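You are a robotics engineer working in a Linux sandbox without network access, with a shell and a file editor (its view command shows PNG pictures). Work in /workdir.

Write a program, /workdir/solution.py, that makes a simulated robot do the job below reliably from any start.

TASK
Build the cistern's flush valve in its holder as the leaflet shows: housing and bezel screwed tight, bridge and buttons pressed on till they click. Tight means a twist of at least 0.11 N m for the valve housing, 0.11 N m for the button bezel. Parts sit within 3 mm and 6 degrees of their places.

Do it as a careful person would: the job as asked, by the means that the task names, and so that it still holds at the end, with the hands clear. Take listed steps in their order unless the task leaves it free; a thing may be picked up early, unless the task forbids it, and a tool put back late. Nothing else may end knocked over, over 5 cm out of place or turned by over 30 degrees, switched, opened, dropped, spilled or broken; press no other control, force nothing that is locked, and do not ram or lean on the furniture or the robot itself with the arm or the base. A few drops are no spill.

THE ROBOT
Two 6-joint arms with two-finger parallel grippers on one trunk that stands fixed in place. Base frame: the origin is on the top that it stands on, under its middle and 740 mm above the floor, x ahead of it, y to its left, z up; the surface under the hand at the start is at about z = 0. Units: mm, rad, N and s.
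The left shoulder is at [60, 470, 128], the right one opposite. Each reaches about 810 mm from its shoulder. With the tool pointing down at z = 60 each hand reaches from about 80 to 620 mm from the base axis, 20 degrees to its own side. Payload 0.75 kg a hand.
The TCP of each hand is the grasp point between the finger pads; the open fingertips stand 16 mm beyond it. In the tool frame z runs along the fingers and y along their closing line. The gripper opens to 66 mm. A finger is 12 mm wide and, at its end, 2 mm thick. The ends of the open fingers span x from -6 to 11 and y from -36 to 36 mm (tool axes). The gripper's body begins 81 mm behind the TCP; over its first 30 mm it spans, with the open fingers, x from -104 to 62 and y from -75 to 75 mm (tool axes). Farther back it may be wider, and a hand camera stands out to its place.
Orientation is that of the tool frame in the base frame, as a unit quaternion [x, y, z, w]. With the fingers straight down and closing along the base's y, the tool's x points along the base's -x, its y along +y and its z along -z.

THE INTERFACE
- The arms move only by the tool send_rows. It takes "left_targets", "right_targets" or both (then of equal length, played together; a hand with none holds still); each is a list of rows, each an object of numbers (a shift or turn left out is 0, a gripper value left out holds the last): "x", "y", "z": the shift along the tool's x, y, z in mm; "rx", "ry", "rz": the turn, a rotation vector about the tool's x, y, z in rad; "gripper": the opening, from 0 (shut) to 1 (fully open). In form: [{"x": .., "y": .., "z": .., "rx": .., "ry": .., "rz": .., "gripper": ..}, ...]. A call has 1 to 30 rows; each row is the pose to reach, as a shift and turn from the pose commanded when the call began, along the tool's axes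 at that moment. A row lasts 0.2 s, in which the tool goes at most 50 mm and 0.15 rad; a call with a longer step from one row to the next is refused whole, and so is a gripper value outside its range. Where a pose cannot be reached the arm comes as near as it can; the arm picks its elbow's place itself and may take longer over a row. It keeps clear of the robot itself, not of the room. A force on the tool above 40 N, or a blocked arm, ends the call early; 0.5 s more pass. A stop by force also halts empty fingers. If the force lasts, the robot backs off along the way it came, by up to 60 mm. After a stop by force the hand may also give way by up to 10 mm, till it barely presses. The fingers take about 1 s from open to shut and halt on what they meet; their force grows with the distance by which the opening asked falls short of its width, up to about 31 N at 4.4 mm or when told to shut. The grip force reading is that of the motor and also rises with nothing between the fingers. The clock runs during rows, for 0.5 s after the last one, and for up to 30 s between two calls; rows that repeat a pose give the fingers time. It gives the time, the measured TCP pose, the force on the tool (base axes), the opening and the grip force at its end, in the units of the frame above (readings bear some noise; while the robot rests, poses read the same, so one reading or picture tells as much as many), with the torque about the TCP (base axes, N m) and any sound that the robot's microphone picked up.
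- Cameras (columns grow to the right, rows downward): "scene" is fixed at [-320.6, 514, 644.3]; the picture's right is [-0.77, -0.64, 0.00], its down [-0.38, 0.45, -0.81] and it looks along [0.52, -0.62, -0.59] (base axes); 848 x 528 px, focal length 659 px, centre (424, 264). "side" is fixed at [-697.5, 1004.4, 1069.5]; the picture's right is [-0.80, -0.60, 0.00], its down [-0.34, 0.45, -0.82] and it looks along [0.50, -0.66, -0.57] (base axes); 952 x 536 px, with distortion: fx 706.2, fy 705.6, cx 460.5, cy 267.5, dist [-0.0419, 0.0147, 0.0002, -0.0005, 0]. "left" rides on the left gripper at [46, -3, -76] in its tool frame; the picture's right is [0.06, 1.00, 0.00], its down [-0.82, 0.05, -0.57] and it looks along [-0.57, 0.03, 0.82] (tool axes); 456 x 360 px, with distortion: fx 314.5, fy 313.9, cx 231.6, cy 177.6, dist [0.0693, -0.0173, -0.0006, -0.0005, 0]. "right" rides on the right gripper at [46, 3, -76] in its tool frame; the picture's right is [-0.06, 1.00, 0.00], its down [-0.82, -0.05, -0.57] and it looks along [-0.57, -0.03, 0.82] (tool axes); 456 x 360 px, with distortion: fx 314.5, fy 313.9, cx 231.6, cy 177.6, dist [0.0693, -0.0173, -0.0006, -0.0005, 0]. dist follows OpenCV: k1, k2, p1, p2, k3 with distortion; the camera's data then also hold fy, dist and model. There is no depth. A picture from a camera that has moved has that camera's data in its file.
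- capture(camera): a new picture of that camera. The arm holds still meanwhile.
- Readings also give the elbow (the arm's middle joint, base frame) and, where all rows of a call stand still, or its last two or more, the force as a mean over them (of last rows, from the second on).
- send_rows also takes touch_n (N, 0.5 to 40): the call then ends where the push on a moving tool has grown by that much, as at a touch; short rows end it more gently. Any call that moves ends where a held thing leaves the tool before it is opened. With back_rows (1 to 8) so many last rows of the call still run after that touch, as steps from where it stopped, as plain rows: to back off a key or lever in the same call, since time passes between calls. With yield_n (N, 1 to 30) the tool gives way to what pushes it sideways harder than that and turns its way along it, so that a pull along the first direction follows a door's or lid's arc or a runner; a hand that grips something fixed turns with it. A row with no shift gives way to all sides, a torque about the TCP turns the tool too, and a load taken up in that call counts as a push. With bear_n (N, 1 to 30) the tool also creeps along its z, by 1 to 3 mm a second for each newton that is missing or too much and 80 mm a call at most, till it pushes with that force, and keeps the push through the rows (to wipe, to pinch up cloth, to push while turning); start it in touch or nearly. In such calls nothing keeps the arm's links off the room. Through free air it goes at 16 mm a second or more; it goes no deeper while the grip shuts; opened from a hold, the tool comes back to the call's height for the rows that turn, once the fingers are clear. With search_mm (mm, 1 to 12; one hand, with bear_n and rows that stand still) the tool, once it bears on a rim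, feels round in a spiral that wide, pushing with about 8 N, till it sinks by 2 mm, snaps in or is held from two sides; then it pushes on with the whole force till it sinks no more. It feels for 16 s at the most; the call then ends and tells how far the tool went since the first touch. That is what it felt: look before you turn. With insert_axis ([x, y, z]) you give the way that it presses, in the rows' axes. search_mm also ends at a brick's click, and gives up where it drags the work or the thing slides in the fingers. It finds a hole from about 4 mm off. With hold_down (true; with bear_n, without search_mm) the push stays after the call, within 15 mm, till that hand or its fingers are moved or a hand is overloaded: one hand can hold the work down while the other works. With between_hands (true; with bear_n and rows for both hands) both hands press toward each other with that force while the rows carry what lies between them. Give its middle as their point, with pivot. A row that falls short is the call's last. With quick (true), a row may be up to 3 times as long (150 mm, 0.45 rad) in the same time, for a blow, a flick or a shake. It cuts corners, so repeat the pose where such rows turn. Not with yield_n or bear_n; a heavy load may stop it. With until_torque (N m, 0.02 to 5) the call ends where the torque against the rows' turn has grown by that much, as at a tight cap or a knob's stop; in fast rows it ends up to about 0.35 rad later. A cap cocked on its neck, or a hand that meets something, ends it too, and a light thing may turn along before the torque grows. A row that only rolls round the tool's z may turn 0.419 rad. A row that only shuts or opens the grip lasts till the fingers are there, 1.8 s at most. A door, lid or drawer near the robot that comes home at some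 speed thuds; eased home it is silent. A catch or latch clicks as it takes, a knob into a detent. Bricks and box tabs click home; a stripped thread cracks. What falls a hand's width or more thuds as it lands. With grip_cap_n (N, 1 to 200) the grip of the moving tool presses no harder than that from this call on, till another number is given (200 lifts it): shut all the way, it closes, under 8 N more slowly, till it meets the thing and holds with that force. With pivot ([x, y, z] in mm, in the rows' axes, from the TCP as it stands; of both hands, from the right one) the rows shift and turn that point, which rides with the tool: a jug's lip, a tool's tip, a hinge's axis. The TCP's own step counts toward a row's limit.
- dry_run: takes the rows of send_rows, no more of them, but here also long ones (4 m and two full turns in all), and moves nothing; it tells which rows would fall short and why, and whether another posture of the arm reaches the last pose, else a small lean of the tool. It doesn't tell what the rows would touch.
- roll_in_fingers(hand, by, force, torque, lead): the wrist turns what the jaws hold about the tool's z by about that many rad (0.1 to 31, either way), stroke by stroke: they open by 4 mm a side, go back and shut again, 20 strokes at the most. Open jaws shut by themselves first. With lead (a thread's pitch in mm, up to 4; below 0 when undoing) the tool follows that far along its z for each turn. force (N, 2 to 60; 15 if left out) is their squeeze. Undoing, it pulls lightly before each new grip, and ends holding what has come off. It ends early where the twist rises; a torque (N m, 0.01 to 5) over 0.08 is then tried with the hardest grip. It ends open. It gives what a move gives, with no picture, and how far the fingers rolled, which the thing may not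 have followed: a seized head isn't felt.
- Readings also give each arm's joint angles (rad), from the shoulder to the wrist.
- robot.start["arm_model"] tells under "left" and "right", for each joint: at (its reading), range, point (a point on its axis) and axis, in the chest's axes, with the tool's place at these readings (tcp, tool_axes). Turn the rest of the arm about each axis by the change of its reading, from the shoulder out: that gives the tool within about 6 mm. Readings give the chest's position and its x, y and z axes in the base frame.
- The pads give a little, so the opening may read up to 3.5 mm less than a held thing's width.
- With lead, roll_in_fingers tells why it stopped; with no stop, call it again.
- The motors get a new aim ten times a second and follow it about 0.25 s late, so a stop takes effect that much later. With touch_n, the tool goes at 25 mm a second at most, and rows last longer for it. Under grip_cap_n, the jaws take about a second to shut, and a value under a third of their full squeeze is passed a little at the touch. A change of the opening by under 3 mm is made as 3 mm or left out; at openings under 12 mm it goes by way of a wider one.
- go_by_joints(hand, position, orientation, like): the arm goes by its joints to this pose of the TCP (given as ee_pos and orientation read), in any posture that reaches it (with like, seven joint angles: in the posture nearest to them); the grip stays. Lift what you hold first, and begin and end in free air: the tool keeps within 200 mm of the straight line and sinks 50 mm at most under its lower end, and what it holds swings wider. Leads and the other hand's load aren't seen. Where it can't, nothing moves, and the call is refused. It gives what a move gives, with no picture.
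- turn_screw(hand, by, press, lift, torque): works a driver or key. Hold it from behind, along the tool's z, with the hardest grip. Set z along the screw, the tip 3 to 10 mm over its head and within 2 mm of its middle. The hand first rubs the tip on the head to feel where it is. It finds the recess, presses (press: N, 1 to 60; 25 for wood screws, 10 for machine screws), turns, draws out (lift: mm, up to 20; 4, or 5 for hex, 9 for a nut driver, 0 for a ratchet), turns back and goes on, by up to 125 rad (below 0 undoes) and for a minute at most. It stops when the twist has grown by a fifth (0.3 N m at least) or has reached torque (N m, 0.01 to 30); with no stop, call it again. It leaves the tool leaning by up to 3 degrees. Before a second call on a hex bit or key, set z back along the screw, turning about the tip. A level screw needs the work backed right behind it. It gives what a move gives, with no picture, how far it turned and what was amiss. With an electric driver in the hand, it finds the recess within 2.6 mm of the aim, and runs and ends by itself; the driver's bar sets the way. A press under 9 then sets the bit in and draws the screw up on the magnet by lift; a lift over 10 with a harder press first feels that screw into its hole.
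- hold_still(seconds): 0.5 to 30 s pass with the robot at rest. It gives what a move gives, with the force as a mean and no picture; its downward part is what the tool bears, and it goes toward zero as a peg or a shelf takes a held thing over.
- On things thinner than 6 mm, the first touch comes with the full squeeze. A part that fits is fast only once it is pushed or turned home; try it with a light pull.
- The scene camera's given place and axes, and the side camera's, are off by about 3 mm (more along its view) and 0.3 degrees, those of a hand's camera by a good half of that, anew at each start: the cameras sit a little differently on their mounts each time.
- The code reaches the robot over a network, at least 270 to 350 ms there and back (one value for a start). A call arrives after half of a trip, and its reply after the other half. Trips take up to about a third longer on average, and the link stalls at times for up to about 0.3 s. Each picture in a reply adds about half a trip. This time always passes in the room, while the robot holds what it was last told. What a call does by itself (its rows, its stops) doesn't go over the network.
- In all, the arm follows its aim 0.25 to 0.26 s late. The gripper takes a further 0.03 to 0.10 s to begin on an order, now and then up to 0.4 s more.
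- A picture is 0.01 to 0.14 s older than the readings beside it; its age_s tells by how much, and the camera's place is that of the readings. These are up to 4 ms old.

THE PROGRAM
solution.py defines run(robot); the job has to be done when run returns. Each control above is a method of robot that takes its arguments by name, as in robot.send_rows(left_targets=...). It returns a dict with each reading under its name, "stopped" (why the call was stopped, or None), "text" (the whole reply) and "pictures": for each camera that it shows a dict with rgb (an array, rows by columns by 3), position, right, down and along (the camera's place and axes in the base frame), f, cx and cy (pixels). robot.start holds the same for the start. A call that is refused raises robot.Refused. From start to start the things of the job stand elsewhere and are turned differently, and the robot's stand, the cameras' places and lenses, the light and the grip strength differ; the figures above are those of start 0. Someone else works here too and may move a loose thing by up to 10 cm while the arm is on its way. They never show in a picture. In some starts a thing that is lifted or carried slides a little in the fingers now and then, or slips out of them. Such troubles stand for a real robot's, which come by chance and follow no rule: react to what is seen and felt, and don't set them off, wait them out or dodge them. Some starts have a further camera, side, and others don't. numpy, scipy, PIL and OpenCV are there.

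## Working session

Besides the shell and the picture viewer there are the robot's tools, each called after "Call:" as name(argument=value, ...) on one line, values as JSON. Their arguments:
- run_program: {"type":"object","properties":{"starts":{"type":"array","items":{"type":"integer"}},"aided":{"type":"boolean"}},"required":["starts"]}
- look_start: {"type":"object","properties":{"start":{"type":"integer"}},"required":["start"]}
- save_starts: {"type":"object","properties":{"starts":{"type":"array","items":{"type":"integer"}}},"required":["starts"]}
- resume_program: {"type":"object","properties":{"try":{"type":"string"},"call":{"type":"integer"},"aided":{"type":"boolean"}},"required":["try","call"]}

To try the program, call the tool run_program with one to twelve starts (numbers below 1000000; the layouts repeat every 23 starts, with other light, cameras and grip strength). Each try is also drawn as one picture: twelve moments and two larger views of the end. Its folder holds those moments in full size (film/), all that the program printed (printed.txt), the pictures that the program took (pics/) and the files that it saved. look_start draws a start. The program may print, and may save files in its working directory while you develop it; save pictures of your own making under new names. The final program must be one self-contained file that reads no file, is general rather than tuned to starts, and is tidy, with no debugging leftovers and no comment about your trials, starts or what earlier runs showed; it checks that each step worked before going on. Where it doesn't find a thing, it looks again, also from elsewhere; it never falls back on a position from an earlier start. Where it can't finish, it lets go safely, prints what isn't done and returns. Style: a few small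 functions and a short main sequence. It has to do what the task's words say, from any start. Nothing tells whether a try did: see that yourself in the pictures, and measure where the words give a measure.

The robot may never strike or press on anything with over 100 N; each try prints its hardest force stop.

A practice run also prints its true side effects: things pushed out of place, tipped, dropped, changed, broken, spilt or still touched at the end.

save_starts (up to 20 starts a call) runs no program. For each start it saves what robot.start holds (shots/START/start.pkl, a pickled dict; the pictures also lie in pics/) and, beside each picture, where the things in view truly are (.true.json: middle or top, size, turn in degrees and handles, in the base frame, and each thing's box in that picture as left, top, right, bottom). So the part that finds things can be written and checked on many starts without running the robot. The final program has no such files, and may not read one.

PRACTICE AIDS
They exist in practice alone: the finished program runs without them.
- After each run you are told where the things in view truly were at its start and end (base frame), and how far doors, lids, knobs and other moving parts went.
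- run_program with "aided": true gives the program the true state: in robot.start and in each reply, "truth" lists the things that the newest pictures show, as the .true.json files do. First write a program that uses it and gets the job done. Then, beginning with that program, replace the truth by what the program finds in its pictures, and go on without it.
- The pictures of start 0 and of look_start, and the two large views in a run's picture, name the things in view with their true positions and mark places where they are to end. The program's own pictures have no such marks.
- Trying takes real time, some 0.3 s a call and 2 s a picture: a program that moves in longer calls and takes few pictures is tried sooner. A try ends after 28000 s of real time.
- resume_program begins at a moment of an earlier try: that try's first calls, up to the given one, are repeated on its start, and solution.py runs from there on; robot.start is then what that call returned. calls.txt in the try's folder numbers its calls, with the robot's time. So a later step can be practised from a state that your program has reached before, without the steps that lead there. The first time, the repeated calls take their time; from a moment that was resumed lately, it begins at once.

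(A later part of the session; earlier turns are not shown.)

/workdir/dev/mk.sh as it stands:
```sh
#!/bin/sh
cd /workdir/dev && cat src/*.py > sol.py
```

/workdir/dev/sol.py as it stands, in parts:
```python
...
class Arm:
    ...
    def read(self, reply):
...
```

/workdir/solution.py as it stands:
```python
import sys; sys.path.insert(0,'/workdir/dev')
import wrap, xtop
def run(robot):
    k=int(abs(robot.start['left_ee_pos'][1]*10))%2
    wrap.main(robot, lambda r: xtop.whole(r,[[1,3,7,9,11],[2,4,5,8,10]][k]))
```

```bash
cd /workdir/dev; cat src/g_steps.py
```

```text
# ---------------------------------------------------------------- the steps and their grips

HOVER, THREAD, STROKE, TIGHT, TOUCH = 18, 6, 100 * DEG, .17, 6
PUSH = {'screw': 6, 'click': 9, 'loose': 13, 'snug': 30}


@dataclasses.dataclass
class Step:
    """A part is held across `width` with the fingertips at the height `tips`. It goes to `x` on the
    outlet, meets its guide with its foot at the height `entry` and comes to rest at `seat`."""
    name: str
    width: float
    tips: float
    x: float
    entry: float
    seat: float
    joint: str = 'loose'
    pressed: tuple = None                    # where the fingertips press it: x, z and their opening
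    middle: float = 0                        # where along its x it is held
    turns: tuple = tuple(range(0, 360, 15))  # how the hand may be turned on it, in degrees
    flat: tuple = None                       # the width and middle of a grip on a button's flat side
    berth: float = 0                         # how far along x it keeps from its neighbour on the way down
    skew: float = 0                          # how far the closing fingers turn it, in degrees
    shift: float = 0                         # where along its y it is held
    pitch: float = 0                         # how far from its top towards its x the hand comes at it
    squeeze: float = FULL_GRIP               # the most that the fingers may squeeze it with
    spot: np.ndarray = None                  # a place on the table to go to instead of the outlet
    dragged: bool = False                    # whether it is dragged over the table instead of lifted

    @property
    def opening(self):
        return min(self.width + (18 if self.spot is None else 14) + .35 * abs(self.skew), OPEN)

    def hold(self, turn, tilt, skew=0):
        """The tool's pose on the part."""
        grip = pose(self.middle * (1 - abs(skew) / 70), self.shift, self.tips + 4, ry=self.pitch)
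        return pose(rz=skew * DEG) @ grip @ pose(rz=turn * DEG) @ pose(ry=np.pi - tilt * DEG) @ inv(PADS)

    def goal(self, world, z=0):
        """The part's pose so high above its seat."""
        base = world.things['outlet'].place if self.spot is None else self.spot
        return pose(z=z) @ base @ pose(self.x, 0, self.seat)

    def hover(self, world):
        """The part's pose before it is lowered."""
        return self.goal(world, self.entry - self.seat + HOVER) @ pose(self.berth)

    def stopover(self, spot, **grip):
        """A move of the part to a place on the table."""
        return dataclasses.replace(self, x=0, entry=0, seat=0, joint='loose', spot=spot, **grip)

    def drags(self, place):
        """Moves that only drag a button from its place, for which a poor grip will do."""
        for shift, skew in itertools.product((0, 7, -7, 13, -13), (0, 18, -18, 35, -35)) if self.flat else []:
            yield self.stopover(place, width=self.flat[0], middle=self.flat[1], turns=(90, 270),
                                skew=skew, shift=shift, dragged=True)


STEPS = [Step('seal', 17.6, 7, 0, 78, 38.3, 'snug', (0, 3.1, 26), squeeze=12),
         Step('piston', 15, 69, 0, 78, 56.5),
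         Step('housing', 58.2, 93, 0, 144, 44.3, 'screw'),
         Step('tube', 24.5, 92, 54, 57, 38),
         Step('float', 31.4, 20, -52, 159, 78),
         Step('collar', 19.4, 4, -52, 159, 114.3),
         Step('bridge', 49.7, 14, 0, 159, 140.3, 'click', (0, 11.6, 55)),
         Step('first rod', 12.9, 32, -10, 174, 152.3),
         Step('second rod', 12.9, 32, 10, 174, 152.3),
         Step('bezel', 55, 30, 0, 197, 168.3, 'screw'),
         Step('small button', 40.8, 14, 0, 206, 196.3, 'click', (-10, 21.1, 22), -5, (0, 180), (17.3, -12)),
         Step('large button', 41.6, 14.5, 0, 206, 196.3, 'click', (10, 21.5, 22), 6, (0, 180), (23.4, 9), 3)]


def best_hold(arm, gap, holds, places, width, need, shunned=()):
    """The hold on a part at these places that gives the hand room and leaves its wrist straightest, and its cost."""
    best, width = (np.inf, None), min(width, OPEN)
    level = [(abs(arm.solve(T)[5]), hold) for hold in holds
             if abs((T := places[0] @ hold)[2, 1]) < .15 and (T @ PADS)[2, 3] > 3]
    for cost, hold in sorted(level, key=lambda each: each[0]):
        tools = [place @ hold for place in places]
        if cost < best[0] and all(map(arm.reaches, tools)):
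            failures = sum(norm(twist(inv(T) @ tools[0]) / np.repeat([30, .6], 3)) < 1 for T in shunned)
            room = min(20 if failures < 2 else 10 / failures, *(gap(T, width, None) for T in tools))
            cost += 20 / room - 1 if room >= need else np.inf
            if cost < best[0] and arm.may_descend(tools[0], width, 2 * need - 6):
                best = cost, hold
    return best


def choose_grip(world, moves, start, need):
    """The best way to take a part at `start` with this much room, for the first of these moves that it suits:
    its cost, the move, the arm, and the tool's pose on the part when taking and when setting it."""
    step, best = moves[0], None
    thing, least = world.things[step.name], np.inf
    gap = room_for(world, world.arms[0], [thing], False, start[:2, 3])
    most = 12 if step.joint == 'click' else 52 if not upright(start) else 16 if step.spot is None else 32
    alike = [step.turns] if thing.round and not step.pitch else list(zip(step.turns))
    for tilt, arm in itertools.product(sorted(range(-most, most + 1, 4), key=abs), world.arms):
        reaching = abs(tilt) / 5 + norm((start - arm.shoulder)[:2, 3]) / 150
        for turns in alike if reaching < least else []:
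            first, taking = best_hold(arm, gap, [step.hold(turn, tilt, step.skew) for turn in turns],
                                      [start, pose(z=45) @ start], step.opening, need, thing.shunned)
            for move in moves if reaching + first < least else []:
                holds, places = [step.hold(turn, tilt) for turn in turns], [move.goal(world), move.hover(world)]
                second, setting = ((0, holds[0]) if move.dragged else
                                   best_hold(arm, gap, holds, places, step.width + 8, 1.5 if step.spot is None else 20))
                if reaching + first + second < least:
                    least = reaching + first + second
                    best = least, move, arm, taking, setting
                    break
    return best


def free_spots(world, thing):
    """Places on the table for a part, near the holder and on the part's side of it."""
    outlet = world.things['outlet'].place
    taken = np.vstack([world.fixed] + [carry(each.place, each.skin) for each in world.known() if each is not thing])
    radius = norm(thing.skin[:, :2]).max() if upright(thing.place) else thing.size
    spots = [xy for xy in itertools.product(range(-10, 240, 40), range(-320, 321, 40))
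             if norm(taken - [*xy, 0]).min() > 35 + radius]
    spots.sort(key=lambda xy: norm(np.subtract(xy, [150, np.clip(thing.place[1, 3], -80, 80)])))
    turns = [0] if thing.round else [0, 60, -60, 100, -100]
    return [pose(*xy, rz=twist(outlet)[5] + turn * DEG) for xy in spots[:12] for turn in turns]


def laid(thing, spot):
    """The places of a fallen part with its middle on a spot, in every direction."""
    centred = pose(*-carry(thing.place, thing.middle)[:2]) @ thing.place
    return [spot @ pose(rz=turn * DEG) @ centred for turn in range(0, 360, 45)]


def plan(world, step):
    """The next move of a part and its grip: to its place, or to a spot from where a hand can take it on."""
    thing = world.things[step.name]

    def handy(places, moves, need):
        onward = [(choose_grip(world, moves, place, need), place) for place in places]
        return [place for _, place in sorted((each for each in onward if each[0]), key=lambda each: each[0][0])]

    @functools.cache
    def spots():
        return handy(free_spots(world, thing), [step], 20)

    def choices():
        yield [step]
        for middle in sorted({step.middle, 2 * step.middle}, key=abs):
            yield (standing := [step.stopover(spot, middle=middle) for spot in spots()])
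        if upright(thing.place):
            yield from zip(step.drags(thing.place))
        else:
            places = handy([place for spot in spots()[:8] for place in laid(thing, spot)], standing, 8)
            grip = dict(middle=middle, turns=(0, 180), pitch=np.pi / 2 * np.sign(thing.place[2, 0]))
            yield [step.stopover(place, **grip) for place in places]
    for need in (6, 4, 1.5):
        for moves in choices():
            if grip := moves and choose_grip(world, moves, thing.place, need):
                return grip[1:]
    raise Trouble(f'no hand can get at the {step.name}')


# ---------------------------------------------------------------- taking and setting

def creep(arm, goal, point, end, pace=7, push=TOUCH, until=lambda left: False):
    """Lowers the tool towards goal() till it is `end` above it, steering a point of the tool onto
    the goal's vertical. What it meets it presses with up to `push`; gives the height that is left."""
    halts = [arm.halts] * 2
    for _ in range(40):
        T, G = arm.tool.place @ pose(*point), goal() @ pose(*point)
        left = T[2, 3] - G[2, 3]
        if left < end + 1 or arm.push > push or norm(arm.aside) > 9 or until(left) or arm.halts > halts[0] + 7:
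            break
        way, rise = twist(inv(T) @ pose(z=left) @ G), 1.5 if halts[-1] > halts[-2] else -min(pace, left - end)
        if arm.push > TOUCH and left < 4:
            arm.bear(min(arm.push + pace, push + 3), np.clip((G - T)[:2, 3], -2.5, 2.5))
        else:
            arm.line(pose(z=rise) @ T @ pose(*way * .7) @ pose(*-point))
        halts.append(arm.halts)
    return left


def steady(arm, goal, point, within=1.2):
    """Corrects the tool sideways till a point of it is this near the goal's vertical."""
    height = carry(arm.tool.place, point)[2]
    for _ in range(6):
        T, G = arm.tool.place @ pose(*point), goal() @ pose(*point)
        way = twist(inv(T) @ pose(z=max(height, T[2, 3]) - G[2, 3]) @ G)
        if norm((T - G)[:2, 3]) < within and norm(way[3:]) < 1.2 * within * DEG or arm.push > 7 or norm(arm.aside) > 4:
            return
        arm.line(T @ pose(*way * .7) @ pose(*-point))


def grasp(world, arm, thing, step, taking):
    """Shuts the fingers on a part, which centres it between them."""
    arm.grip(0, step.squeeze)
    if not -5 < arm.width - step.width < 4 + abs(step.skew) / 2:
        raise Trouble(f'the fingers have missed the {thing.name}')
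    if thing.name in RACKED and not thing.parent and thing.place[2, 3] > 4:
        world.fixed = np.vstack([world.fixed, carry(thing.place, skin([ring(33, -8, 0), ring(9, 0, 15)], 12))])
    x, _, z, _, pitch, yaw = twist(inv(arm.tool.place @ PADS) @ thing.place @ taking @ PADS)
    lever = adjoint(thing.hold @ PADS)
    thing.play = lever @ spread(.7, .3, 1.5, .5, 2, .1 if thing.round else 2) @ lever.T
    thing.put(PADS @ pose(x, 0, z, 0, pitch, 0 if thing.round else yaw) @ inv(thing.hold @ PADS), thing.play, arm.tool)
    thing.state, thing.width, thing.shunned, arm.load = 'held', step.width, [], thing


def confirm(world, arm, thing, seen_at, may_be_hidden=True):
    """Looks whether a part still is where it was seen."""
    world.look(arm)
    if not (may_be_hidden if thing.score is None else thing.score > MISSED):
        thing.state = 'lost'
    change = twist(inv(seen_at) @ thing.place)
    if thing.state == 'lost' or norm(change[:3]) > 15 or norm(change[3:]) > 15 * DEG:
        raise Trouble(f'the {thing.name} is not where it was')


def take(world, arm, step, taking):
    """Comes down over a part, making sure on the way that it is still there, and grips it."""
    thing, seen_at = world.things[step.name], world.things[step.name].place
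    arm.halts = 0
    thing.shunned.append(seen_at @ taking)

    def goal():
        T = thing.place @ taking
        return pose(*arm.outward(T) * min(1.2 * arm.halts, 9)) @ T
    clear = carry(seen_at, thing.skin)[:, 2].max() - carry(goal(), TIPS)[2]
    watch(world, world.other(arm), step.entry, seen_at)
    travel(world, arm, pose(z=clear + 30) @ goal(), OPEN)
    confirm(world, arm, thing, seen_at, may_be_hidden=not upright(seen_at))
    arm.grip(step.opening)
    for height in clear + 8, 0:
        left = creep(arm, goal, TIPS, height, 11)
        if left > height + 5:
            raise Trouble(f'the fingers do not get down to the {thing.name}')
        confirm(world, arm, thing, seen_at)
        if height:
            steady(arm, goal, TIPS)
    if left < -2:
        arm.line(goal())
    grasp(world, arm, thing, step, taking)


def look_at_load(world, arm, cameras):
    """Finds anew how the part sits in the fingers, as it may have slid."""
    for wide in (1, 12):
        arm.load.loosen(wide * arm.load.play)
        if world.sees(arm.load, cameras):
            return


def bring(world, arm, step):
    """Lifts the held part and carries it over its place."""
    hover = step.hover(world)
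    x, y, z = (hover - arm.load.place)[:3, 3]
    arm.line(pose(z=z if np.hypot(x, y) < 10 else 45) @ arm.tool.place, step=8)
    look_at_load(world, arm, [arm])
    travel(world, arm, hover @ inv(arm.load.T))
    if step.spot is None:
        watch(world, world.other(arm), step.entry)


def drag(world, arm):
    """Drags the held part away from the arm's base, to where it has the most room; gives that spot."""
    gap, start = room_for(world, arm), arm.tool.place
    least, ends = min(gap(start) - 1, 4), [start]
    for turn in range(-75, 76, 15):
        way = [pose(*carry(pose(z=1, rz=turn * DEG), far * arm.outward(start))) @ start for far in range(8, 81, 8)]
        ends += itertools.takewhile(lambda T: gap(T) > least and arm.reaches(T), way)
    arm.line(max(ends, key=gap), step=5)
    x, y, *_, turn = twist(arm.load.place)
    return pose(x, y, rz=turn)


def lower(world, arm, step):
    """Lines the held part up with its place and lowers it till it is home."""
    thing, depth, arm.clicked = arm.load, step.entry - step.seat, False

    def goal():
        return step.goal(world) @ pose(berth) @ inv(thing.T)

    def ends(left):
        if step.joint == 'snug':
            return left < 4 and arm.push > 23
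        caught = left > depth - 2.5 and arm.push > 7
        return caught or arm.clicked and step.joint == 'click' or left < 1.5 and arm.push > 3 and step.joint == 'loose'
    for _ in range(4):
        for height, berth in ((10, step.berth), (5, 0)):
            look_at_load(world, arm, [arm, world.other(arm)])
            creep(arm, goal, thing.T[:3, 3], depth + height, 6)
        steady(arm, goal, thing.T[:3, 3], 1)
        left = creep(arm, goal, thing.T[:3, 3], -4, 7, PUSH[step.joint], ends)
        if left < {'click': 6, 'snug': depth - 8}.get(step.joint, 2.5):
            return
        arm.ease()
        arm.line(pose(z=2 if step.joint == 'snug' else 8) @ arm.tool.place)  # a snug part would lift the outlet
    raise Trouble(f'the {thing.name} does not go into its place')


def leave(world, arm, step):
    """Notes that the part is out of the fingers and should be in its place."""
    thing, outlet = arm.load, world.things['outlet']
    doubt = thing.spread(1, 2.5, 1.5, 2)
    if step.spot is None:
        thing.put(pose(step.x, 0, max(step.seat, thing.place[2, 3] * (step.joint == 'snug'))), doubt, outlet)
        outlet.loosen(outlet.spread(.4, .1, .2, 2))
    else:
        thing.put(step.spot, thing.spread(3, .5, .3, 5))
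    thing.state, arm.load = 'set' if thing.parent else 'loose', None


def let_go(world, arm, step):
    arm.ease()
    leave(world, arm, step)
    arm.grip(arm.width + 13)
    withdraw(arm, world.things[step.name])


def withdraw(arm, thing):
    """Raises the fingertips clear of a part."""
    rise = carry(thing.place, thing.skin)[:, 2].max() + 22 - carry(arm.tool.place, TIPS)[2]
    arm.line(pose(z=max(rise, 5)) @ arm.tool.place, step=8)


def check(world, step, low, high, degrees=6):
    """Makes sure by eye that a part stands on its place, within these heights over its seat; gives its height."""
    thing = world.things[step.name]
    if not world.sees(thing, world.arms):
        thing.loosen(thing.spread(3, 8, 4, 5))
        if not world.sees(thing, world.arms):
            thing.state = 'set' if thing.fast else 'lost'
            raise Trouble(f'the {thing.name} is not seen in its place')
    middle, slack = pose(*thing.middle), np.sqrt(world.belief.between(thing.parent, thing)[1][2, 2])
    x, y, z, *turn = twist(inv(step.goal(world) @ middle) @ thing.place @ middle)
    askew = norm(np.array(turn[:2] if thing.round else turn)) > degrees * DEG
    if np.hypot(x, y) > 3 or askew or not low - slack < z < high + slack:
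        thing.state = 'set' if thing.fast else 'loose'
        raise Trouble(f'the {thing.name} does not sit in its place')
    return z


# ---------------------------------------------------------------- screwing and pressing

def stroke(arm, idling):
    """Turns the gripped part, in small steps once it resists; tells whether it has got tight."""
    idle = np.clip(np.median(idling), .03, .1)
    twists = [arm.roll(STROKE, until_torque=.08)]
    felt = arm.reply['stopped']
    idling += [] if felt else twists
    while len(twists) < 14 and (max(twists[-2:]) > idle + .06 or felt and len(twists) < 7):
        twists.append(arm.roll(3 * DEG))
        if min(twists[-2:]) > idle + TIGHT:
            return True
    return False


def screw(world, step):
    """Screws a part down stroke by stroke, the fingers beside the float's rod. The hand bears
    down a little, which keeps the outlet between the holder's pegs."""
    thing, idling = world.things[step.name], [.04]

    def grip(turn, z=0):
        sunk = np.clip(thing.T[2, 3] - step.seat, -THREAD, 0)
        return step.goal(world, sunk + z + step.tips + TIP) @ pose(rz=turn + STROKE / 2) @ pose(ry=np.pi)
    arm, turn = min(itertools.product(world.arms, (0, np.pi)), key=lambda choice: (
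        not choice[0].reaches(grip(choice[1], 22)), norm((choice[0].tool.place - thing.place)[:2, 3]),
        abs(choice[0].solve(grip(choice[1]))[5] + STROKE / 2)))
    watch(world, world.other(arm), step.entry)
    travel(world, arm, grip(turn, 26), OPEN)
    for _ in range(22):
        steady(arm, lambda: grip(turn), TIPS)
        creep(arm, lambda: grip(turn), TIPS, 1, 10)
        arm.grip(0, 25)
        arm.bear(5)
        rolled, tight = arm.joints.read[5], stroke(arm, idling)
        arm.ease()
        arm.grip(OPEN)
        thing.put(pose(z=thing.T[2, 3]), thing.spread(.5, 1.7, .5, 0), thing.parent)
        thing.parent.loosen(thing.parent.spread(.4, .1, .1, 2))
        world.look(world.other(arm))
        if tight:
            return withdraw(arm, thing)
        arm.roll(rolled - arm.joints.read[5], .35)
    raise Trouble(f'the {thing.name} does not get tight')


def press(world, arm, step):
    """Presses a part home with the lower edges of the spread fingertips."""
    thing, (x, z, width) = world.things[step.name], step.pressed
    edge = carry(PADS, [-np.clip(100 * thing.hold[2, 0], -5, 5), 0, 4])

    def goal():
        return step.goal(world) @ pose(*[x, 0, z] - carry(thing.hold, edge)) @ thing.hold
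    arm.grip(width)
    creep(arm, goal, edge, thing.T[2, 3] - step.seat + 10, 10)
    steady(arm, goal, edge)
    creep(arm, goal, edge, -8, 6, 29, lambda _: arm.clicked)
    arm.ease()
    thing.put(thing.T @ pose(z=step.seat - thing.T[2, 3]), thing.spread(1, 3, 1, 3), thing.parent)
    withdraw(arm, thing)
    if step.joint == 'click' and not arm.clicked:
        raise Trouble(f'the {thing.name} has not clicked')


# ---------------------------------------------------------------- the job

def put_in_place(world, step):
    """Takes a part to its place, by way of spots on the table where it has to."""
    thing = world.things[step.name]
    for _ in range(5):
        find(world, thing)
        move, arm, taking, thing.hold = plan(world, step)
        take(world, arm, move, taking)
        if move.dragged:
            move.spot = drag(world, arm)
        else:
            bring(world, arm, move)
            lower(world, arm, move)
        let_go(world, arm, move)
        if move is step:
            return
    raise Trouble(f'the {step.name} is still on the table')


def fit(world, step):
    """Does what is left to do of a step, and checks it."""
    thing, outlet = world.things[step.name], world.things['outlet']
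    find(world, outlet)
    outlet.state = 'set'
    for arm in world.arms:
        arm.holder_y = outlet.place[1, 3]
    if thing.state != 'set':
        put_in_place(world, step)
    arm = min(world.arms, key=lambda arm: norm((arm.tool.place - thing.place)[:2, 3]))
    if step.joint == 'screw':
        check(world, step, -THREAD - 3, 3)
        thing.fast = True
        screw(world, step)
    elif step.joint == 'click' and not arm.clicked:
        check(world, step, -3, 8, 3.5)
        press(world, arm, step)
    elif step.joint == 'snug' and check(world, step, -3, step.entry - step.seat) > 1.2:
        press(world, arm, step)
    thing.fast, sunk = step.joint != 'loose', THREAD * (step.joint == 'screw')
    check(world, step, -sunk - 3, -sunk + 2.5)


def put_down(world, arm, step):
    """Sets the held part on a free spot of the table."""
    gap = room_for(world, arm)
    for spot, turn in itertools.product(free_spots(world, arm.load), (0, 60, -60, 120, -120, 180)):
        move = step.stopover(spot @ pose(rz=turn * DEG))
        if arm.reaches(T := move.spot @ inv(arm.load.T)) and gap(T, OPEN) > 15:
            bring(world, arm, move)
            lower(world, arm, move)
            return let_go(world, arm, move)
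    raise Trouble(f'there is no room to put the {step.name} down')


def recover(world, step):
    """Frees the hands after a mishap."""
    thing = world.things[step.name]
    if thing.state == 'loose':
        thing.loosen(thing.spread(3, .1, .1, 5))
    for arm in world.arms:
        if arm.has_lost_load():
            T = thing.place
            leave(world, arm, step)
            if norm((T - thing.place)[:2, 3]) > 8:
                thing.put(T, SHAKE)
                thing.state = 'lost'
            thing.fallen = True
        arm.ease()
        if not arm.load:
            arm.grip(arm.width + 13)
        arm.line(above(arm, arm.tool.place, arm.tool.place[2, 3] + 30))
        if arm.load and norm((thing.place - step.goal(world))[:2, 3]) < 10:
            bring(world, arm, step)
        if arm.load:
            put_down(world, arm, step)


def attempt(world, step):
    """Tries a step several times; tells whether it is done."""
    for tries in range(7):
        try:
            if tries:
                recover(world, step)
            if tries < 6:
                fit(world, step)
                return True
        except Trouble as trouble:
            print(f'Fitting the {step.name}: {trouble}.')
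    return False


def look_round(world):
    """Takes the hands back from the leaflet and looks the table over."""
    for arm in world.arms:
        back = [arm.solve(arm.polar(bearing, *PARKED[1:])) for bearing in (abs(arm.joints.read[0]) / DEG, PARKED[0])]
        with contextlib.suppress(Trouble):
            arm.follow(joint_path([arm.joints.read, *back]), width=OPEN)
        world.gauge_camera(arm)
    for arm in world.arms:
        with contextlib.suppress(Trouble):
            survey(world, arm)


def stand_clear(world, arm):
    """Sets down what the hand still holds, right where it is, and takes the hand away."""
    if arm.load:
        floor = pose(z=-arm.load.place[2, 3]) @ arm.tool.place
        creep(arm, lambda: floor, TIPS, -3, 11)
        arm.load = None
        arm.grip(OPEN)
    park(world, arm)


def run(robot):
    world = World(robot)
    look_round(world)
    undone = [step.name for step in itertools.dropwhile(lambda step: attempt(world, step), STEPS)]
    for arm in world.arms:
        with contextlib.suppress(Trouble):
            stand_clear(world, arm)
    print(f"Not done: {', '.join(undone)}." if undone else 'The flush valve is built.')
```

```bash
cd /workdir/dev; sh mk.sh; cp -r src src_046; cp sol.py final_046.py; cp sol.py ../solution.py; python -c "import ast;ast.parse(open('../solution.py').read())"; grep -n "open(\|pickle\|np.load\|/workdir" ../solution.py; wc -l ../solution.py
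```

```text
1443 ../solution.py
```

Call:
run_program(starts=[220,221,222,223,224,225,226,227,228,229,230,231])

```text
start 220: the program ran to its end; ended at 1399 s after 1030 calls; force stops 0; side effects: none; picture: runs/046_start220/film.png
truly, at the start (base frame, mm): rubber seal middle [175.0, 146.0, 9.0], turned -79.0 degrees; valve piston middle [100.0, 181.0, 44.0], turned -91.0 degrees; overflow tube middle [170.0, -242.0, 63.0], turned -90.0 degrees; float middle [305.0, 212.0, 18.0], turned -73.0 degrees; stop collar middle [272.0, 328.0, 7.0], turned -88.0 degrees; push rod middle [170.0, -152.0, 30.0], turned -90.0 degrees; push rod middle [170.0, -192.0, 30.0], turned -90.0 degrees; valve housing middle [40.0, 315.0, 55.0], turned -80.0 degrees; valve bridge middle [-6.0, -159.0, 17.0], turned -85.0 degrees; button bezel middle [216.0, -362.0, 22.0], turned -118.0 degrees; large flush button middle [86.0, -173.0, 11.0], turned -90.0 degrees; small flush button middle [100.0, -339.0, 11.0], turned -75.0 degrees; leaflet middle [386.0, -121.0, 133.0], turned -95.0 degrees; valve outlet middle [130.0, -6.0, 81.0], turned -90.0 degrees
truly, at the end (base frame, mm): rubber seal middle [131.0, 0.0, 47.0], turned -85.0 degrees; valve piston middle [131.0, -1.0, 100.0], turned -90.0 degrees; overflow tube middle [128.0, -54.0, 93.0], turned -63.0 degrees; float middle [134.0, 51.0, 96.0], turned -157.0 degrees; stop collar middle [134.0, 51.0, 121.0], turned 111.0 degrees; push rod middle [130.0, -10.0, 174.0], turned -60.0 degrees; push rod middle [132.0, 10.0, 174.0], turned -105.0 degrees; valve housing middle [131.0, 0.0, 93.0], turned -48.0 degrees; valve bridge middle [131.0, -5.0, 157.0], turned -93.0 degrees; button bezel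 middle [131.0, 0.0, 184.0], turned -90.0 degrees; large flush button middle [130.0, -10.0, 207.0], turned -94.0 degrees; small flush button middle [132.0, 12.0, 207.0], turned -95.0 degrees; leaflet middle [386.0, -121.0, 133.0], turned -95.0 degrees; valve outlet middle [131.0, -6.0, 81.0], turned -93.0 degrees
Fitting the collar: the collar is not where it was.
The flush valve is built.

start 221: the program ran to its end; ended at 1203 s after 728 calls; force stops 0; side effects: none; picture: runs/046_start221/film.png
truly, at the start (base frame, mm): rubber seal middle [143.0, 101.0, 9.0], turned -66.0 degrees; valve piston middle [-13.0, 90.0, 44.0], turned -65.0 degrees; overflow tube middle [170.0, -292.0, 63.0], turned -90.0 degrees; float middle [227.0, 128.0, 18.0], turned -101.0 degrees; stop collar middle [242.0, 269.0, 7.0], turned -81.0 degrees; push rod middle [170.0, -202.0, 30.0], turned -90.0 degrees; push rod middle [170.0, -242.0, 30.0], turned -90.0 degrees; valve housing middle [75.0, 198.0, 55.0], turned -119.0 degrees; valve bridge middle [28.0, -175.0, 17.0], turned -97.0 degrees; button bezel middle [229.0, -371.0, 22.0], turned -66.0 degrees; large flush button middle [-15.0, -286.0, 11.0], turned -106.0 degrees; small flush button middle [78.0, -309.0, 11.0], turned -91.0 degrees; leaflet middle [429.0, 7.0, 133.0], turned -79.0 degrees; valve outlet middle [130.0, -55.0, 81.0], turned -90.0 degrees
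truly, at the end (base frame, mm): rubber seal middle [131.0, -50.0, 47.0], turned -78.0 degrees; valve piston middle [131.0, -51.0, 100.0], turned 79.0 degrees; overflow tube middle [128.0, -104.0, 93.0], turned -65.0 degrees; float middle [134.0, 1.0, 96.0], turned -115.0 degrees; stop collar middle [134.0, 1.0, 121.0], turned -123.0 degrees; push rod middle [130.0, -61.0, 174.0], turned -83.0 degrees; push rod middle [132.0, -41.0, 174.0], turned -81.0 degrees; valve housing middle [131.0, -51.0, 93.0], turned -118.0 degrees; valve bridge middle [131.0, -55.0, 157.0], turned -94.0 degrees; button bezel middle [131.0, -51.0, 184.0], turned 15.0 degrees; large flush button middle [130.0, -60.0, 207.0], turned -94.0 degrees; small flush button middle [132.0, -39.0, 207.0], turned -93.0 degrees; valve outlet middle [131.0, -56.0, 81.0], turned -93.0 degrees
Fitting the float: the float is not where it was.
The flush valve is built.

start 222: the program ran to its end; ended at 1403 s after 1073 calls; force stops 0; side effects: none; picture: runs/046_start222/film.png
truly, at the start (base frame, mm): rubber seal middle [73.0, 148.0, 9.0], turned -102.0 degrees; valve piston middle [-29.0, 114.0, 44.0], turned -79.0 degrees; overflow tube middle [170.0, -242.0, 63.0], turned -90.0 degrees; float middle [233.0, 233.0, 18.0], turned -58.0 degrees; stop collar middle [119.0, 227.0, 7.0], turned -71.0 degrees; push rod middle [170.0, -152.0, 30.0], turned -90.0 degrees; push rod middle [170.0, -192.0, 30.0], turned -90.0 degrees; valve housing middle [-15.0, 222.0, 55.0], turned -93.0 degrees; valve bridge middle [-16.0, -137.0, 17.0], turned -82.0 degrees; button bezel middle [249.0, -301.0, 22.0], turned -90.0 degrees; large flush button middle [58.0, -284.0, 11.0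], turned -64.0 degrees; small flush button middle [17.0, -351.0, 11.0], turned -106.0 degrees; leaflet middle [435.0, -104.0, 133.0], turned -82.0 degrees; valve outlet middle [130.0, -6.0, 81.0], turned -90.0 degrees
truly, at the end (base frame, mm): rubber seal middle [131.0, 0.0, 47.0], turned -81.0 degrees; valve piston middle [131.0, 0.0, 100.0], turned -109.0 degrees; overflow tube middle [131.0, -55.0, 93.0], turned -60.0 degrees; float middle [131.0, 51.0, 96.0], turned -88.0 degrees; stop collar middle [131.0, 52.0, 121.0], turned -68.0 degrees; push rod middle [131.0, 10.0, 174.0], turned -79.0 degrees; push rod middle [131.0, -10.0, 174.0], turned -79.0 degrees; valve housing middle [131.0, 0.0, 93.0], turned -58.0 degrees; valve bridge middle [131.0, -5.0, 157.0], turned -90.0 degrees; button bezel middle [131.0, 0.0, 184.0], turned -21.0 degrees; large flush button middle [131.0, -9.0, 207.0], turned -92.0 degrees; small flush button middle [131.0, 12.0, 207.0], turned -93.0 degrees; leaflet middle [435.0, -104.0, 133.0], turned -82.0 degrees; valve outlet middle [131.0, -6.0, 81.0], turned -90.0 degrees
Fitting the second rod: the second rod does not sit in its place.
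Fitting the large button: the large button does not sit in its place.
The flush valve is built.

start 223: the program ran to its end; ended at 1143 s after 793 calls; force stops 0; side effects: none; picture: runs/046_start223/film.png
truly, at the start (base frame, mm): rubber seal middle [121.0, 173.0, 9.0], turned -98.0 degrees; valve piston middle [-22.0, 130.0, 44.0], turned -64.0 degrees; overflow tube middle [170.0, -242.0, 63.0], turned -90.0 degrees; float middle [201.0, 210.0, 18.0], turned -114.0 degrees; stop collar middle [35.0, 210.0, 7.0], turned -92.0 degrees; push rod middle [170.0, -152.0, 30.0], turned -90.0 degrees; push rod middle [170.0, -192.0, 30.0], turned -90.0 degrees; valve housing middle [52.0, 274.0, 55.0], turned -113.0 degrees; valve bridge middle [-15.0, -178.0, 17.0], turned -76.0 degrees; button bezel middle [186.0, -363.0, 22.0], turned -52.0 degrees; large flush button middle [85.0, -249.0, 11.0], turned -76.0 degrees; small flush button middle [20.0, -318.0, 11.0], turned -108.0 degrees; leaflet middle [390.0, 71.0, 133.0], turned -99.0 degrees; valve outlet middle [130.0, -5.0, 81.0], turned -90.0 degrees
truly, at the end (base frame, mm): rubber seal middle [131.0, 0.0, 47.0], turned -99.0 degrees; valve piston middle [131.0, -1.0, 100.0], turned -82.0 degrees; overflow tube middle [128.0, -54.0, 93.0], turned -63.0 degrees; float middle [133.0, 51.0, 96.0], turned -149.0 degrees; stop collar middle [133.0, 52.0, 121.0], turned -82.0 degrees; push rod middle [130.0, -11.0, 174.0], turned -59.0 degrees; push rod middle [131.0, 10.0, 174.0], turned -84.0 degrees; valve housing middle [131.0, -1.0, 93.0], turned -96.0 degrees; valve bridge middle [130.0, -5.0, 157.0], turned -93.0 degrees; button bezel middle [131.0, -1.0, 184.0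], turned -5.0 degrees; large flush button middle [130.0, -10.0, 207.0], turned -94.0 degrees; small flush button middle [131.0, 11.0, 207.0], turned -93.0 degrees; leaflet middle [390.0, 71.0, 133.0], turned -99.0 degrees; valve outlet middle [130.0, -6.0, 81.0], turned -93.0 degrees
The flush valve is built.

start 224: the program ran to its end; ended at 1355 s after 1042 calls; force stops 0; side effects: none; picture: runs/046_start224/film.png
truly, at the start (base frame, mm): rubber seal middle [142.0, 172.0, 9.0], turned -80.0 degrees; valve piston middle [64.0, 118.0, 44.0], turned -67.0 degrees; overflow tube middle [170.0, -242.0, 63.0], turned -90.0 degrees; float middle [52.0, 276.0, 18.0], turned -55.0 degrees; stop collar middle [180.0, 297.0, 7.0], turned -62.0 degrees; push rod middle [170.0, -152.0, 30.0], turned -90.0 degrees; push rod middle [170.0, -192.0, 30.0], turned -90.0 degrees; valve housing middle [-27.0, 268.0, 55.0], turned -62.0 degrees; valve bridge middle [-15.0, -172.0, 17.0], turned -74.0 degrees; button bezel middle [237.0, -367.0, 22.0], turned -89.0 degrees; large flush button middle [-41.0, -275.0, 11.0], turned -80.0 degrees; small flush button middle [82.0, -333.0, 11.0], turned -117.0 degrees; leaflet middle [444.0, 90.0, 133.0], turned -89.0 degrees; valve outlet middle [130.0, -6.0, 81.0], turned -90.0 degrees
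truly, at the end (base frame, mm): rubber seal middle [131.0, 0.0, 47.0], turned -76.0 degrees; valve piston middle [131.0, -1.0, 100.0], turned -54.0 degrees; overflow tube middle [129.0, -54.0, 93.0], turned -61.0 degrees; float middle [132.0, 51.0, 96.0], turned -57.0 degrees; stop collar middle [132.0, 51.0, 121.0], turned -79.0 degrees; push rod middle [131.0, -10.0, 174.0], turned -80.0 degrees; push rod middle [131.0, 10.0, 174.0], turned -81.0 degrees; valve housing middle [131.0, 0.0, 93.0], turned -12.0 degrees; valve bridge middle [131.0, -5.0, 157.0], turned -92.0 degrees; button bezel middle [131.0, 0.0, 184.0], turned -26.0 degrees; large flush button middle [131.0, -10.0, 207.0], turned -93.0 degrees; small flush button middle [131.0, 12.0, 207.0], turned -95.0 degrees; leaflet middle [444.0, 90.0, 133.0], turned -89.0 degrees; valve outlet middle [131.0, -6.0, 81.0], turned -92.0 degrees
The flush valve is built.

start 225: the program ran to its end; ended at 1245 s after 1006 calls; force stops 0; side effects: none; picture: runs/046_start225/film.png
truly, at the start (base frame, mm): rubber seal middle [118.0, 160.0, 9.0], turned -54.0 degrees; valve piston middle [20.0, 117.0, 44.0], turned -88.0 degrees; overflow tube middle [170.0, -242.0, 63.0], turned -90.0 degrees; float middle [200.0, 179.0, 18.0], turned -103.0 degrees; stop collar middle [154.0, 269.0, 7.0], turned -51.0 degrees; push rod middle [170.0, -152.0, 30.0], turned -90.0 degrees; push rod middle [170.0, -192.0, 30.0], turned -90.0 degrees; valve housing middle [61.0, 276.0, 55.0], turned -105.0 degrees; valve bridge middle [50.0, -159.0, 17.0], turned -70.0 degrees; button bezel middle [285.0, -323.0, 22.0], turned -120.0 degrees; large flush button middle [73.0, -304.0, 11.0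], turned -103.0 degrees; small flush button middle [154.0, -332.0, 11.0], turned -80.0 degrees; leaflet middle [390.0, 17.0, 133.0], turned -78.0 degrees; valve outlet middle [130.0, -5.0, 81.0], turned -90.0 degrees
truly, at the end (base frame, mm): rubber seal middle [130.0, -1.0, 47.0], turned 5.0 degrees; valve piston middle [130.0, -2.0, 100.0], turned -104.0 degrees; overflow tube middle [127.0, -56.0, 93.0], turned -62.0 degrees; float middle [132.0, 50.0, 96.0], turned -118.0 degrees; stop collar middle [132.0, 51.0, 121.0], turned -70.0 degrees; push rod middle [129.0, -11.0, 174.0], turned -59.0 degrees; push rod middle [131.0, 9.0, 174.0], turned -81.0 degrees; valve housing middle [130.0, -1.0, 93.0], turned -103.0 degrees; valve bridge middle [130.0, -6.0, 157.0], turned -92.0 degrees; button bezel middle [130.0, -1.0, 184.0], turned -56.0 degrees; large flush button middle [130.0, -10.0, 207.0], turned -93.0 degrees; small flush button middle [131.0, 11.0, 207.0], turned -94.0 degrees; valve outlet middle [130.0, -7.0, 81.0], turned -92.0 degrees; leaflet middle [390.0, 17.0, 133.0], turned -78.0 degrees
The flush valve is built.

start 226: the program ran to its end; ended at 1021 s after 686 calls; force stops 1, the hardest at 40 N; side effects: none; picture: runs/046_start226/film.png
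truly, at the start (base frame, mm): rubber seal middle [128.0, 124.0, 9.0], turned -77.0 degrees; valve piston middle [-25.0, 141.0, 44.0], turned -66.0 degrees; overflow tube middle [170.0, -242.0, 63.0], turned -90.0 degrees; float middle [165.0, 186.0, 18.0], turned -95.0 degrees; stop collar middle [81.0, 349.0, 7.0], turned -103.0 degrees; push rod middle [170.0, -152.0, 30.0], turned -90.0 degrees; push rod middle [170.0, -192.0, 30.0], turned -90.0 degrees; valve housing middle [57.0, 254.0, 55.0], turned -102.0 degrees; valve bridge middle [-5.0, -132.0, 17.0], turned -66.0 degrees; button bezel middle [151.0, -353.0, 22.0], turned -57.0 degrees; large flush button middle [57.0, -271.0, 11.0], turned -99.0 degrees; small flush button middle [4.0, -337.0, 11.0], turned -124.0 degrees; leaflet middle [388.0, 98.0, 133.0], turned -104.0 degrees; valve outlet middle [130.0, -6.0, 81.0], turned -90.0 degrees
truly, at the end (base frame, mm): rubber seal middle [130.0, -1.0, 47.0], turned -40.0 degrees; valve piston middle [130.0, -1.0, 100.0], turned -8.0 degrees; overflow tube middle [129.0, -55.0, 93.0], turned -63.0 degrees; float middle [132.0, 50.0, 96.0], turned -116.0 degrees; stop collar middle [132.0, 50.0, 121.0], turned -117.0 degrees; push rod middle [131.0, 9.0, 174.0], turned -94.0 degrees; push rod middle [130.0, -11.0, 174.0], turned -59.0 degrees; valve housing middle [130.0, -1.0, 93.0], turned -89.0 degrees; valve bridge middle [130.0, -6.0, 157.0], turned -93.0 degrees; button bezel middle [151.0, -353.0, 22.0], turned -57.0 degrees; large flush button middle [57.0, -271.0, 11.0], turned -99.0 degrees; small flush button middle [4.0, -337.0, 11.0], turned -124.0 degrees; leaflet middle [388.0, 98.0, 133.0], turned -104.0 degrees; valve outlet middle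 [130.0, -7.0, 81.0], turned -92.0 degrees
Fitting the seal: the seal is not where it was.
Fitting the second rod: the second rod does not sit in its place.
Fitting the second rod: the second rod does not sit in its place.
Fitting the second rod: the second rod does not sit in its place.
Fitting the second rod: the second rod does not sit in its place.
Fitting the second rod: the second rod does not sit in its place.
Fitting the second rod: the second rod does not sit in its place.
Not done: second rod, bezel, small button, large button.

start 227: the program ran to its end; ended at 1139 s after 733 calls; force stops 0; side effects: none; picture: runs/046_start227/film.png
truly, at the start (base frame, mm): rubber seal middle [171.0, 60.0, 9.0], turned -115.0 degrees; valve piston middle [52.0, 96.0, 44.0], turned -101.0 degrees; overflow tube middle [170.0, -292.0, 63.0], turned -90.0 degrees; float middle [123.0, 157.0, 18.0], turned -104.0 degrees; stop collar middle [110.0, 318.0, 7.0], turned -98.0 degrees; push rod middle [170.0, -202.0, 30.0], turned -90.0 degrees; push rod middle [170.0, -242.0, 30.0], turned -90.0 degrees; valve housing middle [23.0, 262.0, 55.0], turned -111.0 degrees; valve bridge middle [9.0, -145.0, 17.0], turned -69.0 degrees; button bezel middle [227.0, -413.0, 22.0], turned -101.0 degrees; large flush button middle [89.0, -266.0, 11.0], turned -99.0 degrees; small flush button middle [83.0, -315.0, 11.0], turned -121.0 degrees
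truly, at the end (base frame, mm): rubber seal middle [131.0, -51.0, 47.0], turned -88.0 degrees; valve piston middle [131.0, -51.0, 100.0], turned -90.0 degrees; overflow tube middle [128.0, -105.0, 93.0], turned -64.0 degrees; float middle [134.0, 1.0, 96.0], turned -120.0 degrees; stop collar middle [134.0, 1.0, 121.0], turned -114.0 degrees; push rod middle [130.0, -60.0, 174.0], turned -60.0 degrees; push rod middle [131.0, -41.0, 174.0], turned -83.0 degrees; valve housing middle [131.0, -51.0, 93.0], turned -84.0 degrees; valve bridge middle [131.0, -55.0, 157.0], turned -94.0 degrees; button bezel middle [131.0, -51.0, 184.0], turned -59.0 degrees; large flush button middle [130.0, -60.0, 207.0], turned -93.0 degrees; small flush button middle [132.0, -39.0, 207.0], turned -93.0 degrees; valve outlet middle [131.0, -56.0, 81.0], turned -94.0 degrees
The flush valve is built.

start 228: the program ran to its end; ended at 1401 s after 1346 calls; force stops 1, the hardest at 40 N; side effects: none; picture: runs/046_start228/film.png
truly, at the start (base frame, mm): rubber seal middle [88.0, 199.0, 9.0], turned -113.0 degrees; valve piston middle [-26.0, 121.0, 44.0], turned -102.0 degrees; overflow tube middle [170.0, -192.0, 63.0], turned -90.0 degrees; float middle [155.0, 187.0, 18.0], turned -87.0 degrees; stop collar middle [26.0, 333.0, 7.0], turned -112.0 degrees; push rod middle [170.0, -102.0, 30.0], turned -90.0 degrees; push rod middle [170.0, -142.0, 30.0], turned -90.0 degrees; valve housing middle [88.0, 317.0, 55.0], turned -97.0 degrees; valve bridge middle [69.0, -133.0, 17.0], turned -94.0 degrees; button bezel middle [139.0, -295.0, 22.0], turned -97.0 degrees; large flush button middle [-35.0, -176.0, 11.0], turned -51.0 degrees; small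 flush button middle [-29.0, -339.0, 11.0], turned -117.0 degrees; leaflet middle [374.0, -22.0, 133.0], turned -80.0 degrees; valve outlet middle [130.0, 45.0, 81.0], turned -90.0 degrees
truly, at the end (base frame, mm): rubber seal middle [131.0, 51.0, 47.0], turned -85.0 degrees; valve piston middle [131.0, 50.0, 100.0], turned -43.0 degrees; overflow tube middle [129.0, -3.0, 93.0], turned -62.0 degrees; float middle [133.0, 101.0, 96.0], turned -104.0 degrees; stop collar middle [133.0, 102.0, 121.0], turned -81.0 degrees; push rod middle [130.0, 40.0, 174.0], turned -81.0 degrees; push rod middle [131.0, 60.0, 174.0], turned -81.0 degrees; valve housing middle [131.0, 50.0, 93.0], turned -110.0 degrees; valve bridge middle [131.0, 45.0, 157.0], turned -92.0 degrees; button bezel middle [131.0, 50.0, 184.0], turned -78.0 degrees; large flush button middle [130.0, 41.0, 207.0], turned -92.0 degrees; small flush button middle [131.0, 62.0, 207.0], turned -93.0 degrees; valve outlet middle [130.0, 45.0, 81.0], turned -93.0 degrees; leaflet middle [374.0, -22.0, 133.0], turned -80.0 degrees
Fitting the collar: the collar is not where it was.
The flush valve is built.

start 229: the program ran to its end; ended at 1121 s after 753 calls; force stops 0; side effects: none; picture: runs/046_start229/film.png
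truly, at the start (base frame, mm): rubber seal middle [113.0, 165.0, 9.0], turned -119.0 degrees; valve piston middle [-8.0, 166.0, 44.0], turned -113.0 degrees; overflow tube middle [170.0, -242.0, 63.0], turned -90.0 degrees; float middle [184.0, 149.0, 18.0], turned -70.0 degrees; stop collar middle [152.0, 354.0, 7.0], turned -99.0 degrees; push rod middle [170.0, -152.0, 30.0], turned -90.0 degrees; push rod middle [170.0, -192.0, 30.0], turned -90.0 degrees; valve housing middle [66.0, 326.0, 55.0], turned -126.0 degrees; valve bridge middle [47.0, -191.0, 17.0], turned -83.0 degrees; button bezel middle [238.0, -303.0, 22.0], turned -94.0 degrees; large flush button middle [54.0, -309.0, 11.0], turned -75.0 degrees; small flush button middle [-40.0, -309.0, 11.0], turned -135.0 degrees; leaflet middle [349.0, 138.0, 133.0], turned -81.0 degrees; valve outlet middle [130.0, -6.0, 81.0], turned -90.0 degrees
truly, at the end (base frame, mm): rubber seal middle [131.0, -1.0, 47.0], turned -78.0 degrees; valve piston middle [131.0, -1.0, 100.0], turned -101.0 degrees; overflow tube middle [128.0, -55.0, 93.0], turned -61.0 degrees; float middle [133.0, 51.0, 96.0], turned -87.0 degrees; stop collar middle [133.0, 51.0, 121.0], turned -131.0 degrees; push rod middle [130.0, -11.0, 174.0], turned -83.0 degrees; push rod middle [132.0, 9.0, 174.0], turned -83.0 degrees; valve housing middle [131.0, -1.0, 93.0], turned -126.0 degrees; valve bridge middle [131.0, -6.0, 157.0], turned -93.0 degrees; button bezel middle [131.0, -1.0, 184.0], turned -66.0 degrees; large flush button middle [130.0, -10.0, 207.0], turned -93.0 degrees; small flush button middle [132.0, 11.0, 207.0], turned -93.0 degrees; leaflet middle [349.0, 138.0, 133.0], turned -81.0 degrees; valve outlet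 middle [131.0, -6.0, 81.0], turned -93.0 degrees
The flush valve is built.

start 230: the program ran to its end; ended at 1297 s after 1131 calls; force stops 0; side effects: none; picture: runs/046_start230/film.png
truly, at the start (base frame, mm): rubber seal middle [89.0, 183.0, 9.0], turned -86.0 degrees; valve piston middle [-16.0, 140.0, 44.0], turned -103.0 degrees; overflow tube middle [170.0, -242.0, 63.0], turned -90.0 degrees; float middle [198.0, 109.0, 18.0], turned -89.0 degrees; stop collar middle [167.0, 282.0, 7.0], turned -62.0 degrees; push rod middle [170.0, -152.0, 30.0], turned -90.0 degrees; push rod middle [170.0, -192.0, 30.0], turned -90.0 degrees; valve housing middle [76.0, 263.0, 55.0], turned -92.0 degrees; valve bridge middle [71.0, -193.0, 17.0], turned -82.0 degrees; button bezel middle [244.0, -350.0, 22.0], turned -86.0 degrees; large flush button middle [-43.0, -236.0, 11.0], turned -56.0 degrees; small flush button middle [162.0, -386.0, 11.0], turned -129.0 degrees; leaflet middle [452.0, 127.0, 133.0], turned -74.0 degrees; valve outlet middle [130.0, -6.0, 81.0], turned -90.0 degrees
truly, at the end (base frame, mm): rubber seal middle [131.0, 0.0, 47.0], turned -32.0 degrees; valve piston middle [131.0, -1.0, 100.0], turned -59.0 degrees; overflow tube middle [129.0, -55.0, 93.0], turned -63.0 degrees; float middle [133.0, 51.0, 96.0], turned -107.0 degrees; stop collar middle [133.0, 51.0, 121.0], turned -96.0 degrees; push rod middle [131.0, -11.0, 174.0], turned -81.0 degrees; push rod middle [132.0, 9.0, 174.0], turned -81.0 degrees; valve housing middle [131.0, -1.0, 93.0], turned -90.0 degrees; valve bridge middle [131.0, -5.0, 157.0], turned -93.0 degrees; button bezel middle [131.0, -1.0, 184.0], turned -21.0 degrees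; large flush button middle [131.0, -10.0, 207.0], turned -96.0 degrees; small flush button middle [132.0, 11.0, 207.0], turned -96.0 degrees; leaflet middle [452.0, 127.0, 133.0], turned -74.0 degrees; valve outlet middle [131.0, -6.0, 81.0], turned -92.0 degrees
The flush valve is built.

start 231: the program ran to its end; ended at 1162 s after 726 calls; force stops 0; side effects: none; picture: runs/046_start231/film.png
truly, at the start (base frame, mm): rubber seal middle [233.0, 150.0, 9.0], turned -77.0 degrees; valve piston middle [30.0, 156.0, 44.0], turned -74.0 degrees; overflow tube middle [170.0, -242.0, 63.0], turned -90.0 degrees; float middle [130.0, 194.0, 18.0], turned -121.0 degrees; stop collar middle [148.0, 324.0, 7.0], turned -56.0 degrees; push rod middle [170.0, -152.0, 30.0], turned -90.0 degrees; push rod middle [170.0, -192.0, 30.0], turned -90.0 degrees; valve housing middle [17.0, 285.0, 55.0], turned -76.0 degrees; valve bridge middle [36.0, -161.0, 17.0], turned -72.0 degrees; button bezel middle [134.0, -332.0, 22.0], turned -101.0 degrees; large flush button middle [-20.0, -277.0, 11.0], turned -113.0 degrees; small flush button middle [90.0, -267.0, 11.0], turned -69.0 degrees; leaflet middle [393.0, -124.0, 133.0], turned -102.0 degrees; valve outlet middle [130.0, -6.0, 81.0], turned -90.0 degrees
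truly, at the end (base frame, mm): rubber seal middle [131.0, 0.0, 47.0], turned -68.0 degrees; valve piston middle [132.0, -1.0, 100.0], turned -62.0 degrees; overflow tube middle [128.0, -54.0, 93.0], turned -63.0 degrees; float middle [134.0, 51.0, 96.0], turned -138.0 degrees; stop collar middle [134.0, 51.0, 121.0], turned -87.0 degrees; push rod middle [132.0, 10.0, 174.0], turned -83.0 degrees; push rod middle [131.0, -10.0, 174.0], turned -82.0 degrees; valve housing middle [131.0, 0.0, 93.0], turned -48.0 degrees; valve bridge middle [131.0, -5.0, 157.0], turned -93.0 degrees; button bezel middle [131.0, 0.0, 184.0], turned -70.0 degrees; large flush button middle [131.0, -10.0, 207.0], turned -93.0 degrees; small flush button middle [132.0, 12.0, 207.0], turned -94.0 degrees; leaflet middle [393.0, -124.0, 133.0], turned -102.0 degrees; valve outlet middle [131.0, -6.0, 81.0], turned -93.0 degrees
The flush valve is built.
```

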